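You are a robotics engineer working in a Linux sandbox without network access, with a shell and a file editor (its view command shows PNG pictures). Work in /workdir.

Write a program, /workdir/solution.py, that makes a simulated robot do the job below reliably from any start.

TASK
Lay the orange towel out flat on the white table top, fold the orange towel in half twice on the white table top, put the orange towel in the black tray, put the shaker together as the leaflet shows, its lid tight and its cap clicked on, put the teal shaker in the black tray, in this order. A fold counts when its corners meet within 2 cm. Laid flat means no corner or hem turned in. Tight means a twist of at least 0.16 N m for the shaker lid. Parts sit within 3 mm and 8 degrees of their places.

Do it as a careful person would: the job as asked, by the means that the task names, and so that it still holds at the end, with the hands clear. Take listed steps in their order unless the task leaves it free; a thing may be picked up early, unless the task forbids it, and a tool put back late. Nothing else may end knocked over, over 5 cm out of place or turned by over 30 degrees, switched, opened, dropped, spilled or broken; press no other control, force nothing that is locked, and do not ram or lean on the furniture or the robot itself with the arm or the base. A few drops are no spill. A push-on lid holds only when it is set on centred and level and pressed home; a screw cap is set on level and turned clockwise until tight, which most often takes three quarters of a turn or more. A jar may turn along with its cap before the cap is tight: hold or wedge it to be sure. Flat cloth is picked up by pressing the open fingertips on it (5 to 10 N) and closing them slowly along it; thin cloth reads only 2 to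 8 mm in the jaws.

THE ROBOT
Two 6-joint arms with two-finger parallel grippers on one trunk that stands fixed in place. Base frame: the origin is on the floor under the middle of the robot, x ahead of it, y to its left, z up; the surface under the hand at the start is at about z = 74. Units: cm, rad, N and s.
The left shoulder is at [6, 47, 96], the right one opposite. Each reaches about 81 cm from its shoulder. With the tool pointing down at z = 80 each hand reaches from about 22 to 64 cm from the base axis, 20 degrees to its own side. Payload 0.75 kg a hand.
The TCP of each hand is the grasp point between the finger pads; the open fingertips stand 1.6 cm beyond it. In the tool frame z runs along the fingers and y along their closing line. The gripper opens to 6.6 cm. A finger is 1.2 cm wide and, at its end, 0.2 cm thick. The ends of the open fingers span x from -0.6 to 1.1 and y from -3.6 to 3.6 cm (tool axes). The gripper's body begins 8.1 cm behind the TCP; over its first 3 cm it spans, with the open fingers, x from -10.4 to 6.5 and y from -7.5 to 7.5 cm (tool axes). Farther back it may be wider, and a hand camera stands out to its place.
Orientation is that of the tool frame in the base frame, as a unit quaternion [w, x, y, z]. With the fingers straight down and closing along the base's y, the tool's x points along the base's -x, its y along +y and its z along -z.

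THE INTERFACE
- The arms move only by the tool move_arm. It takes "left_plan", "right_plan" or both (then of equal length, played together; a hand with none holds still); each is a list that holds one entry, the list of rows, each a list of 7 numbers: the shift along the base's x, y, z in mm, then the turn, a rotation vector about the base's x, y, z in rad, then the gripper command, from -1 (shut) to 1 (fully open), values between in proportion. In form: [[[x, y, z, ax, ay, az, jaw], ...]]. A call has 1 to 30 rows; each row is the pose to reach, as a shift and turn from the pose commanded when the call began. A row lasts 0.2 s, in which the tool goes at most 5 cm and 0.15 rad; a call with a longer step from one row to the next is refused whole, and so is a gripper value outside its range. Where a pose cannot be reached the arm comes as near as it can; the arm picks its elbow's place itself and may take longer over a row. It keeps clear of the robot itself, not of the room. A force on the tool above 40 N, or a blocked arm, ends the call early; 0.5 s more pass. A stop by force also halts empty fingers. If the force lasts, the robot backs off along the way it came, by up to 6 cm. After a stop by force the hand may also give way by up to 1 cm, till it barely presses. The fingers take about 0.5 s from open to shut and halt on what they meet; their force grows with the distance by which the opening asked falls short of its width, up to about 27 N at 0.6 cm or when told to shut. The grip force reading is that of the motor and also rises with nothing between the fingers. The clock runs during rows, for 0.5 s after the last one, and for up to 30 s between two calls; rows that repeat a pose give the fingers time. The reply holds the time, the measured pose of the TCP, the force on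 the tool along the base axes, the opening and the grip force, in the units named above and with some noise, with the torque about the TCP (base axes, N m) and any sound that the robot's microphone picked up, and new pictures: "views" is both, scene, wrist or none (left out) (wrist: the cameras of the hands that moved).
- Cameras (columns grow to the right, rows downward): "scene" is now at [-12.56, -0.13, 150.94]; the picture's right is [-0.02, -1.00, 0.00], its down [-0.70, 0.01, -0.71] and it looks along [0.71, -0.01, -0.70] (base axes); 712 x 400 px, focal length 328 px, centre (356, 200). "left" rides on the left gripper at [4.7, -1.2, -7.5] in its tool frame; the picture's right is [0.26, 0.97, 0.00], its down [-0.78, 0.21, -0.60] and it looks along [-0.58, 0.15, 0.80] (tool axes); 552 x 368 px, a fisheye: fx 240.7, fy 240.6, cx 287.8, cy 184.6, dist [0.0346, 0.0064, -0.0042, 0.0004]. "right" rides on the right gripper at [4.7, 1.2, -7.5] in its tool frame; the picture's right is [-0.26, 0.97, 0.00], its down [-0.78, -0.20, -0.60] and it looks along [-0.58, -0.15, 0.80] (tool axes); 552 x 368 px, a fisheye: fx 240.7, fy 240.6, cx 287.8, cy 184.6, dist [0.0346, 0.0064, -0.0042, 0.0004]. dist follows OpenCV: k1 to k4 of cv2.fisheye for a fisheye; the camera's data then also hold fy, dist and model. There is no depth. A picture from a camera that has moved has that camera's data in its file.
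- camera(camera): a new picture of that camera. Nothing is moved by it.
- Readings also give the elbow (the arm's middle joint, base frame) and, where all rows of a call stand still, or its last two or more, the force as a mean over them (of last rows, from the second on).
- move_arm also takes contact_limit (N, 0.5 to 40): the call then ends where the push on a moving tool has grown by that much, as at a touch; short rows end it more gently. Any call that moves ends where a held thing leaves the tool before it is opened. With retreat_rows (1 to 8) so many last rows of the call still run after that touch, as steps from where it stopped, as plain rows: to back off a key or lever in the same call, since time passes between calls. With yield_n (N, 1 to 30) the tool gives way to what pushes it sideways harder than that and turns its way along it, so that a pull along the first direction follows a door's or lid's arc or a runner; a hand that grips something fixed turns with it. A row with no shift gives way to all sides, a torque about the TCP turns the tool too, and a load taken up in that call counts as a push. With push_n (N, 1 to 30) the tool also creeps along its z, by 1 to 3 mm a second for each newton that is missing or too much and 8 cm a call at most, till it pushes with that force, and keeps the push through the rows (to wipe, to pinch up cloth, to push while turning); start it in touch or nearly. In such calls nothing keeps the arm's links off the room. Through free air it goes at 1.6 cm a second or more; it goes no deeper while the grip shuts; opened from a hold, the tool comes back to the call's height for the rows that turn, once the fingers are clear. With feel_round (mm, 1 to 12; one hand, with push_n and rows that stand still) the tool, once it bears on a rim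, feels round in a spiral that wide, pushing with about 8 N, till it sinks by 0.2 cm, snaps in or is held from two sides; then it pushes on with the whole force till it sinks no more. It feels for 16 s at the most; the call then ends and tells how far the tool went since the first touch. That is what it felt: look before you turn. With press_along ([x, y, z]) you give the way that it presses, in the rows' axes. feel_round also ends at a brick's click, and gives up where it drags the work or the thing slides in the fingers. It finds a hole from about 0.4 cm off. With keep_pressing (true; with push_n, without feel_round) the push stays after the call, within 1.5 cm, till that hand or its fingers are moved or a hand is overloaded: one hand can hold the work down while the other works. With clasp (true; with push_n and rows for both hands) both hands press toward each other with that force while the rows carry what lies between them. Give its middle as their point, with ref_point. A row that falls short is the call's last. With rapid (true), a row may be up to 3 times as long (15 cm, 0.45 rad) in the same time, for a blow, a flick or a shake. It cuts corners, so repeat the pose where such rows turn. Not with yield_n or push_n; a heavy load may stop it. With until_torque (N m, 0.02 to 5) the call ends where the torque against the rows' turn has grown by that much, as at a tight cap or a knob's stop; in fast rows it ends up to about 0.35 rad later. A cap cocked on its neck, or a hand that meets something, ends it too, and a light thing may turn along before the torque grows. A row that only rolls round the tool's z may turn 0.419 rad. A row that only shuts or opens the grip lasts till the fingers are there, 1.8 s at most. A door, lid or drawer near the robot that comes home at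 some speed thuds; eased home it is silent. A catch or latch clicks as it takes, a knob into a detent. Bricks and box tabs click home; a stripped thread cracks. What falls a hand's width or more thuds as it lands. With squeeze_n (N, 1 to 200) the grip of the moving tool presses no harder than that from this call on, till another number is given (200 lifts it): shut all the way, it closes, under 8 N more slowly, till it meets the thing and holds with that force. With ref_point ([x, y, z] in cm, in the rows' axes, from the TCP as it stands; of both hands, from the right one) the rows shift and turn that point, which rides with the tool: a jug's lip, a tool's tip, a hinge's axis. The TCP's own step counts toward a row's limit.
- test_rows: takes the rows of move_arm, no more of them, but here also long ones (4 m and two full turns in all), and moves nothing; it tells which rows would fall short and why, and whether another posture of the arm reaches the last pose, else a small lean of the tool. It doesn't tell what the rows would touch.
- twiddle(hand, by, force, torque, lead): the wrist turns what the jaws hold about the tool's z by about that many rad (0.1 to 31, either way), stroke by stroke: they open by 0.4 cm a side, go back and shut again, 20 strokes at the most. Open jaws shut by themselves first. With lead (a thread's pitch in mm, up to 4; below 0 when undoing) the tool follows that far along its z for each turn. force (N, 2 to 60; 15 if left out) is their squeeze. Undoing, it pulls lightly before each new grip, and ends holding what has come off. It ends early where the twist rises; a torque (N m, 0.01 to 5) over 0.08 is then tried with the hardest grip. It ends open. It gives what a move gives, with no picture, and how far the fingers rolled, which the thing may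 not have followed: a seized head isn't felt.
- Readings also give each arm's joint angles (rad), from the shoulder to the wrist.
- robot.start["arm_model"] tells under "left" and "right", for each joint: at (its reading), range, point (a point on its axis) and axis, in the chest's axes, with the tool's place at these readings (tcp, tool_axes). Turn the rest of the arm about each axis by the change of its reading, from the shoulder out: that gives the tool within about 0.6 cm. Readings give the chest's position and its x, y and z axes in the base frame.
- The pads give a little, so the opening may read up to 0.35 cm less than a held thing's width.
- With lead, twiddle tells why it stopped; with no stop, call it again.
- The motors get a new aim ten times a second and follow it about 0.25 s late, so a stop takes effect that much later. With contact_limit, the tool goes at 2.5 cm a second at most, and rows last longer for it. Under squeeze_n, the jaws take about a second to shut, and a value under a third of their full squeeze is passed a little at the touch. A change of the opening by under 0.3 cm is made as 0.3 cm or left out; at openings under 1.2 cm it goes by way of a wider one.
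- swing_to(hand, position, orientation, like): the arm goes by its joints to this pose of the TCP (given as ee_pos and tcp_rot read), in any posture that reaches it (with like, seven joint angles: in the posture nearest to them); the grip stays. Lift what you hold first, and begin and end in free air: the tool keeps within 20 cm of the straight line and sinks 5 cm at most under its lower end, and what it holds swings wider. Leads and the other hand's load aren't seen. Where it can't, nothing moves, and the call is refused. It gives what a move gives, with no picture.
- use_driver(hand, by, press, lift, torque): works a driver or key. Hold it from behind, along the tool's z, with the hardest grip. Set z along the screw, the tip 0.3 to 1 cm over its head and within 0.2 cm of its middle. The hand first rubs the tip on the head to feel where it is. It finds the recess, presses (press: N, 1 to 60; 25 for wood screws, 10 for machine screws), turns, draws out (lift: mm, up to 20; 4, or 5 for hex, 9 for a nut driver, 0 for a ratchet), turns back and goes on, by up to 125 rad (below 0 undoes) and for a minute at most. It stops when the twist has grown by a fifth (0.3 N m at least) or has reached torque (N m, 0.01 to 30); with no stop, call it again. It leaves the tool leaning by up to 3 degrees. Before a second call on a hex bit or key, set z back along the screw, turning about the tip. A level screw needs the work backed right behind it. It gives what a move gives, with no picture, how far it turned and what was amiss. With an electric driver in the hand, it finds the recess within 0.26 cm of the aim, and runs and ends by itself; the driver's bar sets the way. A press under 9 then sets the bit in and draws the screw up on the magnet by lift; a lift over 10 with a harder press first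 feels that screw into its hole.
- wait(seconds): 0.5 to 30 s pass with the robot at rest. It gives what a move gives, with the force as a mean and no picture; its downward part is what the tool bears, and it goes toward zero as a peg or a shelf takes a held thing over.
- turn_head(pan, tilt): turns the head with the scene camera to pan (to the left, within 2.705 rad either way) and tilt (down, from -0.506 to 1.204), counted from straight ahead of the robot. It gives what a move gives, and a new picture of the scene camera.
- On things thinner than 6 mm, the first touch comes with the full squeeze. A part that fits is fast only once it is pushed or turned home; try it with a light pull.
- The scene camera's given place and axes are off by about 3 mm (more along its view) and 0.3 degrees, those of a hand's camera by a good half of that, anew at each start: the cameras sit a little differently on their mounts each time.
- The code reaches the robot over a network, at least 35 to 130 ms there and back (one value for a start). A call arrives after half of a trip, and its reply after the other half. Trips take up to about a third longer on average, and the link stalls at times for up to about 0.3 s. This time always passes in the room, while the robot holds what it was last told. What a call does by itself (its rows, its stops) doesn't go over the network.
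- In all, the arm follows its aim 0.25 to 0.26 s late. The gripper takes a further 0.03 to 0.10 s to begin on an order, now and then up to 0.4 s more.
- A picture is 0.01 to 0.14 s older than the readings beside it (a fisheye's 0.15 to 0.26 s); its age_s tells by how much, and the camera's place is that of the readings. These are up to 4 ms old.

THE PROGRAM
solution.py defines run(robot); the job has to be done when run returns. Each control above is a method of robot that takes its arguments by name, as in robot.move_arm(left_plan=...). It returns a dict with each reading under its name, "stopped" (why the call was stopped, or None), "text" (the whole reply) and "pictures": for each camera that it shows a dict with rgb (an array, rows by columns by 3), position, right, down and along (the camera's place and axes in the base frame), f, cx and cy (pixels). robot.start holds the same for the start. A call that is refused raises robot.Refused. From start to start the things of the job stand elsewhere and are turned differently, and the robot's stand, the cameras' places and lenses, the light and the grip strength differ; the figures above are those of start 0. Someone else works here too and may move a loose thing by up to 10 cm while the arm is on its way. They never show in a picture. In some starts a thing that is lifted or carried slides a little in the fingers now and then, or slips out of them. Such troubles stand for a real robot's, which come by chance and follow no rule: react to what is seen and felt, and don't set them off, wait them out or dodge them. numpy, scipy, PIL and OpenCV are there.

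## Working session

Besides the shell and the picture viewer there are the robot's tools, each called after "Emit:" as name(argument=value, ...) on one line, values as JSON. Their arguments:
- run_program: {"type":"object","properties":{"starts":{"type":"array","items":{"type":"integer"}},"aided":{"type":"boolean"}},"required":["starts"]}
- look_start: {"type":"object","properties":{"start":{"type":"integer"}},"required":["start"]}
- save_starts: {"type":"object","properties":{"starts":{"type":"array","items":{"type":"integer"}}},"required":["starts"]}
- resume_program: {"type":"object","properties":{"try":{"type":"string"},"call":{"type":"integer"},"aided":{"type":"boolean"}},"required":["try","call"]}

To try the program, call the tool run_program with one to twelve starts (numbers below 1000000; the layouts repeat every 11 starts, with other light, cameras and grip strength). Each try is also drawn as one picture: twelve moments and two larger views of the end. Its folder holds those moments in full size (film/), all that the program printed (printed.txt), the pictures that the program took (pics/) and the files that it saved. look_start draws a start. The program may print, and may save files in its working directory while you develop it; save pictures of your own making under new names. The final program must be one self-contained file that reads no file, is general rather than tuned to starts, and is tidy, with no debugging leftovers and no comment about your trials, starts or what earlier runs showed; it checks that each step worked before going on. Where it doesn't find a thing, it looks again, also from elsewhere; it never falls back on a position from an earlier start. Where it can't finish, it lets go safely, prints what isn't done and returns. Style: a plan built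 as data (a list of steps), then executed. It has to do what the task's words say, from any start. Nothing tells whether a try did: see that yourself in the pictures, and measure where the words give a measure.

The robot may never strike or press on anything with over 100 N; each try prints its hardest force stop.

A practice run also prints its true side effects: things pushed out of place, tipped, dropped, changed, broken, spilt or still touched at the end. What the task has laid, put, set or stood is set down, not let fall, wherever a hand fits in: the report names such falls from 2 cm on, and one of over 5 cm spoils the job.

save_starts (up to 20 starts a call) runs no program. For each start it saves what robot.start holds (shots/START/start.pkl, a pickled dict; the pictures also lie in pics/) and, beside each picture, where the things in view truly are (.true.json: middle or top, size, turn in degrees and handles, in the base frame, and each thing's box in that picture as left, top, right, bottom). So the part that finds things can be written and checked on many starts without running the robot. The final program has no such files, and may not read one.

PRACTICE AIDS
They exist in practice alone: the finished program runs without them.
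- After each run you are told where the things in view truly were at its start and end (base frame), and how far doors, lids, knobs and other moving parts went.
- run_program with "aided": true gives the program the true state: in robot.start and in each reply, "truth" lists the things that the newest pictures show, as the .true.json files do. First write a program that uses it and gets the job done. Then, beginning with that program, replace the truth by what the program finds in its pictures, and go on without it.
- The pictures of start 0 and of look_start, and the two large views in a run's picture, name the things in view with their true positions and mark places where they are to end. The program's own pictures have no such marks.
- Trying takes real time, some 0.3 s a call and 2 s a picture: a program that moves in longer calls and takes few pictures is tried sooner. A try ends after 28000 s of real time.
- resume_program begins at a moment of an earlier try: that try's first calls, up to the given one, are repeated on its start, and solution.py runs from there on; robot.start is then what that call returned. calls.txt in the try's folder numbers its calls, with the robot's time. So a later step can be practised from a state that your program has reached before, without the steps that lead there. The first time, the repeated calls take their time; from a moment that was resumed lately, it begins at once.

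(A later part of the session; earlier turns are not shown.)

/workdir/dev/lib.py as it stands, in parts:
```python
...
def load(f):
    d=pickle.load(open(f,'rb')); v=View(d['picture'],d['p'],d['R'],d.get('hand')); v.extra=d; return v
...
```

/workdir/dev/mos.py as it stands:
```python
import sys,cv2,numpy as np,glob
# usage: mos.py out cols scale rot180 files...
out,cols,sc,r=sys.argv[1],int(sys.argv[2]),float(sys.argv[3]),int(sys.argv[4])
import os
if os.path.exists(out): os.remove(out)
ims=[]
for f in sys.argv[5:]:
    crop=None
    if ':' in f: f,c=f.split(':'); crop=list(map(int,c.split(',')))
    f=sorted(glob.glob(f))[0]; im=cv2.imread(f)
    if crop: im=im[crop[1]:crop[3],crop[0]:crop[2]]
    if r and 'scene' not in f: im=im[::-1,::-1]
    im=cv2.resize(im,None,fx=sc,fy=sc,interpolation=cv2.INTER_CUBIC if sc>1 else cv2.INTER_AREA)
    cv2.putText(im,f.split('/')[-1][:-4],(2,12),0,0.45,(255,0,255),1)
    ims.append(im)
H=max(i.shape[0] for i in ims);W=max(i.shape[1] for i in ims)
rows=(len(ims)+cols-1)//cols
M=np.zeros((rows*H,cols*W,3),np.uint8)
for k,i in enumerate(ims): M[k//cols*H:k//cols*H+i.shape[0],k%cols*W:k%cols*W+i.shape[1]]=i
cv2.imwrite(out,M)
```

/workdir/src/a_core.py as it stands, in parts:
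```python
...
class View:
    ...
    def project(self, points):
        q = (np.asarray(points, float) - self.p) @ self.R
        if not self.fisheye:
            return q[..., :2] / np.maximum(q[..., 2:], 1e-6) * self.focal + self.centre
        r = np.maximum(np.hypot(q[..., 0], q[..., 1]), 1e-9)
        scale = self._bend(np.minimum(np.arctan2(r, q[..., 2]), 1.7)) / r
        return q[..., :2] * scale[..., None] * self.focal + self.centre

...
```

```bash
cd /workdir && cat tmp/q.py; python3 tmp/q.py 050 | cut -c1-200 | head -90
```

```text
# compact fold log: corners named A,B (left bottom/top), C,D (right top/bottom)
import sys,glob,re,numpy as np
np.set_printoptions(precision=1,suppress=True,linewidth=200)
def C(l): return np.array(eval(l[l.index('[['):l.index(']]')+2]))
for d in sorted(glob.glob('/workdir/runs/%s*'%sys.argv[1])):
    L=open(d+'/log.txt').read().split('\n'); o=None; stage=0; print('==',d[14:],end='')
    for l in L:
        if l.startswith('VARIANT'): print(' '+l,end='')
        if l.startswith('PINCH'):
            p=eval(l[6:]); stage=p[0][1]; print('\n  P',[x[1:] for x in p] if stage>1 else [x[-1] for x in p],end=' '); new=stage==1
        if l.startswith('     K'): w=re.findall(r'-?[\d.]+',l); print(l.split()[1]+'%.1f:%.1f'%(float(w[2]),float(w[3])),end=' ')
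        if l.startswith('   tips'): tips=l[8:]
        if l.startswith('>> ') and '[[' in l:
            c=C(l); tag=l.split()[1]
            if tag=='pinch_up' and stage==1:
                g=np.argsort(-c[:,1]); o=sorted(g[:2],key=lambda k:c[k,0])+sorted(g[2:],key=lambda k:-c[k,0]); continue
            if o is None or tag in('spread','trail','stretch','lay_tips','opened','tow'): continue
            A,B,Cc,D=c[o]; f=lambda n,p,q:'%s(%.1f %.1f z%.1f)'%(n,*(p-q)[:2],p[2]-74)
            s=f('B',B,A)+' '+f('C-D',Cc,D) if stage==1 or stage==2 and tag=='pinch_up' else 'A%s '%(A-[0,0,74])+' '.join(f(n,p,A) for n,p in zip('BCD',(B,Cc,D)))
            print('\n     %-9s'%tag[:9],l.split()[2],s,tips if tag in('tow','before_open') else '',end=' ')
        if l.startswith('   box') and '[' in l: print('sides',l[l.rindex('['):-2],end=' ')
        if l.startswith(('trouble','CHECK','Trace')) or 'STOPPED' in l: print('<%s>'%l.strip()[:70],end=' ')
    print()
== 050_start22 VARIANT 0.8 4.6 3.0 across<CHECK make_room True c61 t99> sides [14.72, 26.94, 17.08, 25.99] 
  P [0.62] 
  P [0.43] 
     before_op c108 B(12.0 16.2 z14.9) C-D(-18.5 11.0 z0.7) [ 56.98 -21.01  76.68] lean 0 
  P [0.35] 
     before_op c136 B(-27.9 -0.8 z2.4) C-D(28.7 -0.1 z0.3) [31.87 17.91 75.14] [ 31.79 -23.4   75.15] lean 1 1 sides [28.02, 44.53, 28.74, 43.74] <CHECK spread True c144 t271 open 0.98> 
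  P [0.35, 0.23] l9.5:2.0 r9.5:4.0 l10.7:-0.1 r12.7:0.1 
     before_op c165 B(4.5 0.6 z2.2) C-D(0.2 1.3 z3.0) [34.17 18.79 75.92] [ 31.95 -22.15  75.55] lean 28 28 sides [13.89, 44.52, 14.58, 45.08] 
     fold_leng c173 B(-0.1 1.0 z1.2) C-D(-0.8 1.4 z1.0)  <CHECK fold_lengthwise True c173 t319 gaps [1.   1.61]> <[187] move_arm STOPPED: stopped in row 2 (right hand): the force on th> <[188] move_ar
  P [(2, [35.6, -20.0], 18.0, 0, 4.8, 0.62)] 
     pinch_up  c191 B(-0.2 0.4 z1.3) C-D(-1.3 1.5 z4.9)  r17.4:5.8 r18.0:0.9 
     before_op c199 A[28.7  1.4  0.4] B(-0.1 0.4 z1.3) C(0.3 -1.0 z3.3) D(1.2 -2.1 z3.5) [33.94 -0.71 76.41] lean 14 sides [14.11, 22.06, 14.82, 22.43] 
     fold_cros c206 A[28.7  1.4  0.3] B(-0.2 0.4 z1.4) C(0.1 0.0 z1.9) D(1.1 -1.2 z2.5)  <CHECK fold_crosswise True c206 t381 gaps [0.1  0.45 0.5  1.56 1.63 2.0> 
  P [(3, [37.3, -17.8], 20.0, 0, 5.0, 0.78)] 
     pinch_up  c220 A[29.   0.5  0.3] B(-0.2 0.4 z1.4) C(0.1 0.0 z1.9) D(0.7 -1.4 z2.5)  
     before_op c228 A[ 43.6 -30.9   0.7] B(-0.1 0.2 z1.8) C(-0.6 -0.2 z2.1) D(-1.1 -2.0 z2.8) [ 47.9  -51.07  78.28] lean 20 
     stow_towe c235 A[ 43.6 -30.9   0.7] B(-0.1 0.2 z1.7) C(-0.6 -0.2 z2.1) D(-1.1 -2.0 z2.8)  <CHECK stow_towel False c235 t432 gaps [0.22 0.63 0.64 1.87 2.28 2.42]> 
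== 050_start23 VARIANT 1.8 4.6 2.4 hang<CHECK make_room True c65 t101> sides [21.93, 27.43, 21.64, 31.72] 
  P [0.5] <[90] move_arm STOPPED: stopped in row 2 (left hand): the held thing le> 
  P [0.59] 
     before_op c113 B(-11.5 -16.8 z0.3) C-D(19.4 -12.2 z3.8) [ 56.38 -21.46  76.76] lean 0 
  P [0.31] 
     before_op c140 B(-25.7 -0.6 z1.2) C-D(27.3 -1.7 z0.3) [31.74 17.14 74.99] [ 31.68 -23.16  75.23] lean 1 1 <CHECK spread False c148 t277 open 0.9> 
  P [0.37, 0.37] 
     before_op c172 B(-26.3 0.0 z0.8) C-D(-25.7 -0.2 z2.3) [30.96 18.32 74.95] [ 31.24 -24.51  75.1 ] lean 25 25 sides [28.38, 44.76, 29.61, 43.86] <CHECK spread True c180 t342 open 1.0> 
  P [0.25, 0.4] l9.5:4.2 r9.5:0.8 l12.9:-0.2 r10.0:-1.4 
     before_op c201 B(1.2 0.7 z2.3) C-D(5.5 0.9 z1.9) [28.96 18.39 75.94] [ 31.5  -22.48  76.09] lean 19 28 sides [14.45, 44.77, 14.4 , 44.41] 
     fold_leng c209 B(0.4 0.5 z1.0) C-D(-2.3 1.3 z0.5)  <CHECK fold_lengthwise True c209 t392 gaps [0.64 2.64]> <trouble: the right hand cannot reach [ 24. -25.  80.]> <[220] move_arm STOPPED: stopped
  P [(2, [28.7, -21.1], 18.0, 0, 4.8, 0.5)] 
     pinch_up  c224 B(0.4 0.4 z1.1) C-D(-1.0 0.0 z6.2)  r17.4:-9.0 r17.4:0.4 
     before_op c232 A[21.4 -3.7 -0.4] B(0.3 0.4 z0.1) C(4.5 -0.5 z5.2) D(5.1 -2.5 z3.2) [28.26 -6.67 76.4 ] lean 18 sides [13.37, 22.79, 15.11, 22.21] 
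     fold_cros c239 A[21.4 -3.7 -0.3] B(0.2 0.4 z0.2) C(3.2 1.2 z1.3) D(5.7 -1.1 z2.3)  <CHECK fold_crosswise False c239 t449 gaps [0.45 3.1  3.4  3.42 5.7  5.> <trouble: the right hand cannot reach [
  P [(4, [25.4, -7.7], 30.0, 0, 6.5, 0.87)] 
     pinch_up  c249 A[21.9 -6.5  2.2] B(0.2 0.1 z5.3) C(2.6 0.6 z4.3) D(5.1 0.4 z5.4)  <trouble: not all layers of the towel came to hand> 
     before_op c250 A[21.9 -6.5  2.2] B(0.2 0.1 z5.3) C(2.6 0.6 z4.3) D(5.1 0.4 z5.4) [25.31 -7.09 77.14] lean 28 
  P [(4, [25.4, -7.5], 15.0, 0, 6.5, 0.78)] 
     pinch_up  c265 A[22.7 -5.3  3.4] B(0.7 -0.7 z6.3) C(2.2 -0.9 z5.4) D(4.5 -1.2 z6.5)  <trouble: not all layers of the towel came to hand> 
     before_op c266 A[22.7 -5.3  3.4] B(0.7 -0.7 z6.3) C(2.2 -0.9 z5.4) D(4.5 -1.2 z6.5) [25.53 -6.99 77.54] lean 14 
  P [(4, [25.4, -6.3], 15.0, 0, 6.5, 0.71)] 
     pinch_up  c281 A[21.  -4.9  3.1] B(1.5 0.0 z4.4) C(3.6 -0.2 z4.9) D(6.1 -0.3 z6.4)  <trouble: not all layers of the towel came to hand> 
     before_op c282 A[21.  -4.9  3.1] B(1.5 0.0 z4.4) C(3.6 -0.2 z5.0) D(6.1 -0.3 z6.4) [25.52 -5.77 77.42] lean 14 sides [13.08, 21.93, 14.85, 23.01] 
  P [0.34] 
  P [0.4] 
     before_op c333 B(20.0 7.0 z4.1) C-D(-0.8 1.7 z2.8) [56.48 15.77 76.63] lean 3 <[346] move_arm STOPPED: stopped in row 5 (left hand): the held thing l> 
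  P [0.25] <trouble: the hands do not hold a long hem> 
     before_op c362 B(19.9 -4.9 z0.3) C-D(-1.1 10.7 z6.3) [36.01 10.16 77.21] [ 35.61 -16.37  77.26] lean 0 0 
== 050_start24 VARIANT 0.8 6.6 2.4 turn<CHECK make_room True c62 t98> sides [19.44, 25.61, 18.6 , 31.92] 
  P [0.66] <[87] move_arm STOPPED: stopped in row 9 (left hand): the held thing le> 
  P [0.38] 
     before_op c110 B(17.4 13.3 z3.8) C-D(12.4 -15.7 z15.2) [56.32 15.4  76.51] lean 2 
  P [0.38] 
     before_op c139 B(29.1 0.9 z0.3) C-D(-2.5 -24.3 z0.9) [31.23 18.17 74.89] [ 31.41 -24.44  74.97] lean 1 1 <CHECK spread False c147 t270 open 0.61> sides [29.3 , 44.11, 22.15, 43.17] <[154] move_ar
  P [0.32] 
  P [0.24] 
     before_op c195 B(11.8 16.1 z14.0) C-D(-3.9 9.3 z0.3) [ 56.41 -21.27  76.73] lean 0 <[208] move_arm STOPPED: stopped in row 8 (right hand): the held thing > 
  P [0.7] 
     before_op c224 B(-25.7 9.3 z1.8) C-D(2.9 -8.1 z0.3) [30.03 19.97 75.51] [ 30.06 -25.98  75.37] lean 1 1 <CHECK spread False c232 t448 open 0.76> 
  P [0.38, 0.63] 
     before_op c255 B(-26.9 1.5 z1.9) C-D(-23.6 2.2 z1.5) [32.29 17.71 75.23] [ 31.83 -23.73  75.21] lean 26 25 sides [29.07, 43.4 , 29.21, 44.15] <CHECK spread True c263 t510 open 1.0> 
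  P [0.35, 0.28] l9.5:2.5 r9.5:2.2 l11.2:-0.1 r10.9:-0.0 
     before_op c284 B(3.2 0.8 z2.5) C-D(1.4 0.8 z2.7) [34.59 18.31 76.13] [ 30.86 -22.51  75.61] lean 28 28 sides [14.57, 44.45, 14.33, 44.54] 
     fold_leng c292 B(-1.4 0.8 z1.4) C-D(-0.9 0.9 z1.0)  <CHECK fold_lengthwise True c292 t559 gaps [1.27 1.61]> <[306] move_arm STOPPED: stopped in row 4 (right hand): the force on th> <[307] move_ar
  P [(2, [34.2, -21.3], 18.0, 0, 4.8, 0.42)] 
     pinch_up  c310 B(-1.4 0.8 z1.3) C-D(-1.0 0.6 z4.4)  r17.4:6.0 r18.2:0.4 
     before_op c318 A[29.6 -2.6  0.3] B(-1.3 0.9 z1.4) C(-0.6 0.2 z2.5) D(0.2 -0.8 z2.8) [35.   -4.71 76.31] lean 18 sides [14.85, 21.38, 14.57, 22.39] 
     fold_cros c325 A[29.6 -2.6  0.3] B(-1.4 0.9 z1.2) C(-1.0 0.3 z1.6) D(-0.2 -0.6 z2.2)  <CHECK fold_crosswise True c325 t622 gaps [0.63 0.72 1.04 1.2  1.66 1.9> 
  P [(3, [34.7, -21.7], 20.0, 0, 5.0, 0.8)] 
     pinch_up  c339 A[29.5 -3.2  0.3] B(-1.4 0.8 z1.2) C(-1.0 0.2 z1.6) D(-0.5 -0.8 z2.1)  
     before_op c347 A[ 45.9 -46.9   0.7] B(-0.6 -1.3 z1.4) C(-0.2 -1.2 z1.9) D(1.2 -1.6 z2.4) [ 66.52 -45.07  76.52] lean 5 
     stow_towe c354 A[ 45.9 -46.9   0.7] B(-0.6 -1.3 z1.4) C(-0.2 -1.2 z1.9) D(1.1 -1.6 z2.4)  <CHECK stow_towel True c354 t682 gaps [0.41 1.22 1.36 1.43 1.73 1.94]> 
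== 050_start25 VARIANT 1.8 6.6 3.0 across<CHECK make_room True c97 t143> sides [19.81, 27.12, 17.28, 25.69] 
  P [0.78] 
  P [0.47] 
     before_op c146 B(-11.4 -15.3 z0.5) C-D(-16.0 13.9 z0.9) [ 56.53 -17.45  76.57] lean 2 
  P [0.4] 
     before_op c172 B(-25.4 -3.4 z1.1) C-D(28.3 -2.9 z0.3) [33.4  19.25 74.88] [ 33.42 -17.51  75.18] lean 0 0 <CHECK spread False c180 t325 open 0.91> sides [28.21, 44.29, 29.39, 39.03] <[187] move_a
  P [0.23] 
  P [0.55] 
     before_op c228 B(5.1 6.3 z15.4) C-D(18.4 -12.7 z2.7) [ 56.85 -18.13  76.45] lean 2 
  P [0.4] 
     before_op c255 B(4.2 13.8 z3.0) C-D(27.9 3.8 z1.1) [32.31 20.89 75.45] [ 31.94 -19.21  75.22] lean 1 0 <CHECK spread False c263 t499 open 0.6> sides [26.51, 41.85, 29.1 , 41.29] 
  P [0.47] 
  P [0.65] 
     before_op c310 B(-13.0 -15.9 z0.3) C-D(-17.6 13.1 z0.3) [ 56.91 -17.59  76.8 ] lean 3 
  P [0.5] 
     before_op c339 B(-24.2 0.8 z2.8) C-D(23.1 -0.8 z0.3) [30.9  22.71 75.53] [ 30.97 -20.37  75.69] lean 1 2 sides [26.99, 45.07, 26.69, 42.8 ] <CHECK spread False c347 t675 open 0.89> 
== 050_start26 VARIANT 0.8 4.6 2.4 hang<CHECK make_room True c114 t176> sides [19.46, 28.64, 16.51, 26.04] 
  P [0.58] 
  P [0.94] 
  P [0.43] Exception ignored on flushing sys.stdout:
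BrokenPipeError: [Errno 32] Broken pipe
```

```bash
cd /workdir; cat dev/x15.py | head -40
```

```text
def corners_now(job):
    _scene(job.rig); return np.array(job.rig.robot.truth['orange towel']['own_corners'])
def drag(job,arm,point,shift,up,opening=0.0,lean=0.0):
    rig=job.rig; yaw=bearing(shift)
    if abs(wrap(yaw-arm.outward(point)))>90: yaw+=180
    pose=lambda p,z: arm.touching(at(p,TABLE+z),yaw,lean,bearing(-shift))
    c0=corners_now(job)
    job.bench.go(arm,*pose(point,5),opening=opening); rig.move(arm,*pose(point,3.2))
    rig.move(arm,*pose(point,up),speed=2,free=False); a=arm.tips; F=rig.reply[arm.side+'_ft_force']
    rig.move(arm,*pose(point+shift,up),speed=2,free=False); b=arm.tips; F2=rig.reply[arm.side+'_ft_force']
    rig.move(arm,*pose(point+shift,5),speed=4)
    c1=corners_now(job)
    print('DRAG up %.1f open %.1f shift'%(up,opening),shift[:2],'tips',a,'moved',b-a,'Fz',F[2],F2[2],'\n     moves',*[(m).round(1) for m in (c1-c0)[O]],'\n     now',*[(m).round(1) for m in c1[O]-c1[O[0]]])
    keep(_look(rig,arm),'drag')
O=[]
def main(robot):
    job=resume_auto(robot); job.bench.tray=job.bench.tray[:2]; rig=job.rig; L=[logged(s) for s in PLAN]
    c=corners_now(job); g=np.argsort(-c[:,1]); O[:]=sorted(g[:2],key=lambda k:c[k,0])+sorted(g[2:],key=lambda k:-c[k,0])
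    attempt(job,L[3].do,L[3].check)
    for up,sh in ((0.9,(-1.5,0)),(0.6,(1.5,0)),(0.2,(-1.5,0)),(0.2,(0,1.5))):
        drag(job,rig.left,corners_now(job)[O[1]]+[2.5,-2.5,0],at(sh,0),up)
    for up,sh in ((0.5,(1.5,0)),(0.5,(0,1.5)),(-0.2,(0,-1.5))):
        drag(job,rig.right,corners_now(job)[O[2]]+[2.5,2.5,0],at(sh,0),up)
    attempt(job,L[4].do,L[4].check)
    for up,sh in ((2.0,(-1.1,1.1)),(1.6,(-1.1,1.1)),(1.2,(-1.1,1.1)),(1.2,(1.1,-1.1)),(0.7,(-1.1,1.1)),(1.4,(1.1,1.1)),(1.4,(-1.1,-1.1))):
        drag(job,rig.right,corners_now(job)[O[3]]+[2.0,-2.0,0],at(sh,0),up)
```

```bash
cd /workdir && ls runs/050_start*/v/*close_f2*.png | head -20; python3 dev/mos.py tmp/m.png 3 1 0 $(ls runs/050_start*/v/*close_f2*.png | head -9)
```

```text
runs/050_start22/v/058_close_f2_right.png
runs/050_start24/v/088_close_f2_right.png
runs/050_start27/v/090_close_f2_right.png
runs/050_start29/v/108_close_f2_right.png
runs/050_start30/v/091_close_f2_right.png
runs/050_start31/v/101_close_f2_right.png
runs/050_start32/v/070_close_f2_right.png
runs/050_start33/v/108_close_f2_right.png
```

View /workdir/tmp/m.png

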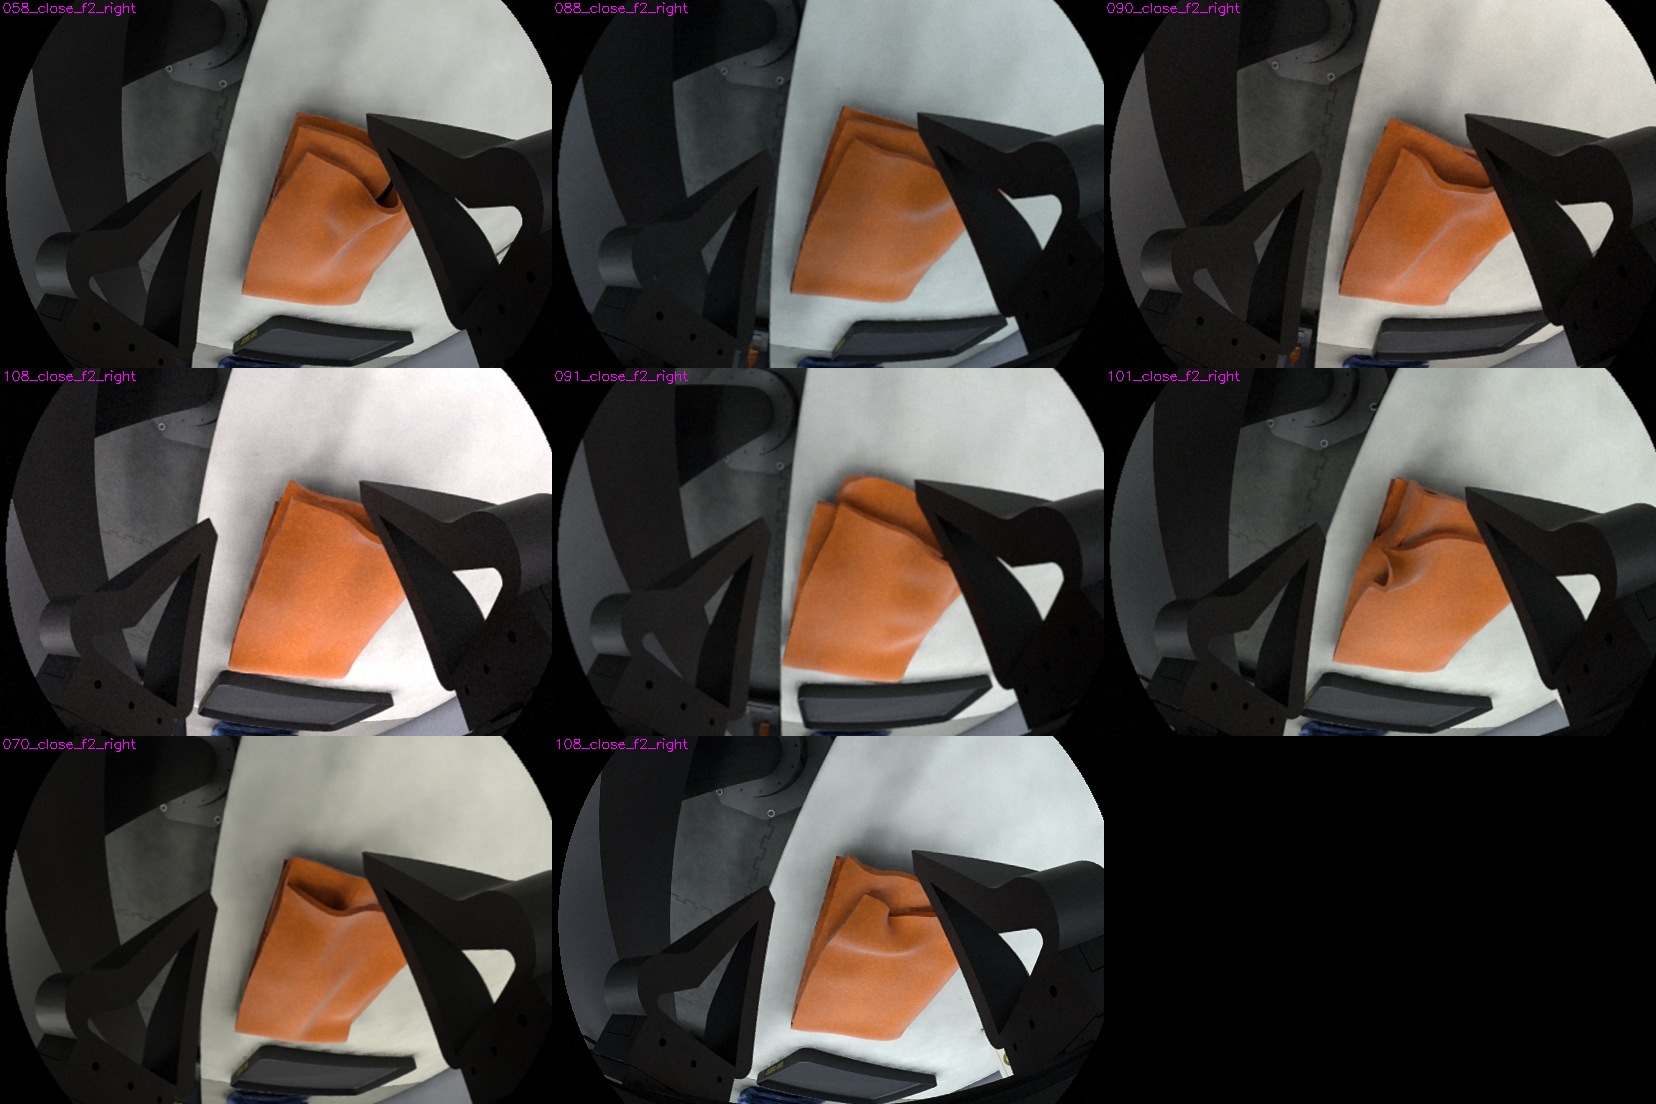

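```bash
cd /workdir && cat > tmp/z1.py <<'E'
import sys,glob; sys.path.insert(0,'dev')
from lib import *
out=[]
for f in sorted(glob.glob('runs/050_start*/v/*close_f2*.pkl'))[:8]:
    v=load(f); c=np.array(v.extra['truth']['own_corners']); px=v.project(c); m=px.mean(0).astype(int)
    x0,y0=m[0]-50,m[1]-45; im=cv2.resize(v.rgb[y0:y0+105,x0:x0+105],None,fx=4,fy=4,interpolation=cv2.INTER_CUBIC)
    im=np.clip(im*(235/np.percentile(im[...,0][im[...,0]>im[...,2]+40],97)),0,255).astype(np.uint8)
    for p in px: cv2.circle(im,tuple(((p-[x0,y0]+.5)*4).astype(int).tolist()),3,(0,255,255),-1)
    out.append(im)
cv2.imwrite('tmp/m.png',np.vstack([np.hstack(out[:4]),np.hstack(out[4:])])[...,::-1])
E
python3 tmp/z1.py; cat dev/lib.py
```

```text
import glob,pickle,json,time,numpy as np
np.set_printoptions(precision=2, suppress=True, linewidth=170)
exec(''.join(open(f).read() for f in sorted(glob.glob('/workdir/src/*.py'))))
def load(f):
    d=pickle.load(open(f,'rb')); v=View(d['picture'],d['p'],d['R'],d.get('hand')); v.extra=d; return v
def shot(n,cam='scene'):
    s=pickle.load(open(f'/workdir/shots/{n}/start.pkl','rb')); v=View(s['pictures'][cam])
    T={t['name']:t for t in json.load(open(f'/workdir/shots/{n}/pics/000_{cam}.true.json'))['things']}
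    return v,T
def save(name,im): cv2.imwrite('/workdir/tmp/'+name,im[:,:,::-1] if im.ndim==3 else im)
def mosaic(ims,cols):
    H=max(i.shape[0] for i in ims);W=max(i.shape[1] for i in ims); rows=(len(ims)+cols-1)//cols
    M=np.zeros((rows*H,cols*W,3),np.uint8)
    for k,i in enumerate(ims): M[k//cols*H:k//cols*H+i.shape[0],k%cols*W:k%cols*W+i.shape[1]]=i if i.ndim==3 else i[...,None]
    return M
PAL=np.array([(255,255,255),(150,150,150),(255,0,255),(0,0,0),(255,230,0),(255,110,0),(0,160,160),(0,0,200)],np.uint8)
def draw(im,v,part,foot,axes=np.eye(3),col=(255,0,0),z=1):
    m=part.mask(v,foot,axes,np.zeros(2,int),np.array(v.rgb.shape[1::-1]),z)
    cs,_=cv2.findContours(m,cv2.RETR_LIST,cv2.CHAIN_APPROX_NONE); cv2.drawContours(im,cs,-1,col,1); return im
NAMES={'teal shaker':BOTTLE,'whisk ball':BALL,'carry ring':RING,'yellow strainer':STRAINER,'shaker lid':LID,'spout cap':CAP}
def true_foot(t):
    c=at(t['centre'],t['foot_top_z'][0])
    return c-1.2*heading(t['yaw']) if t['name']=='carry ring' else c
class _Unp(pickle.Unpickler):
    def persistent_load(s, n): return globals()[n]
def ck(path): return _Unp(open('/workdir/runs/'+path,'rb')).load()[0]
def pic(path):
    d=json.load(open(path[:-4]+'.json')); d=dict(d.get('camera',d)); d['rgb']=cv2.imread(path)[:,:,::-1].copy(); return d
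def calviews(run,name='room'):
    """The 17 calibration views of a run, calibrated."""
    job=ck('%s/ck_%s.pkl'%(run,name)); rig=job.rig; views=[]; P='/workdir/runs/%s/pics/'%run
    for arm in rig.arms:
        fs=sorted(glob.glob(P+'*_%s.png'%arm.side)); p0=pic(fs[0]); 
        for f in fs[1:9]:
            d=pic(f); Rc=camera_axes(d); s=arm.sign
            mount=np.array([[0.26*s,0.97,0],[-0.78,0.21*s,-0.6],[-0.58,0.15*s,0.8]]).T; mount=Rotation.from_matrix(mount).as_matrix()
            R=Rc@mount.T; p=np.array(d['position'])-R@[4.7,-1.2*s,-7.5]
            o,sh=arm.offsets,arm.shift; arm.offsets,arm.shift=np.zeros(6),np.zeros(3); q=arm.solve(p,R); arm.offsets,arm.shift=o,sh
            views.append(arm.view(d,q))
    views.append(rig.scene(pic(sorted(glob.glob(P+'*scene.png'))[1])))
    return job,views
```

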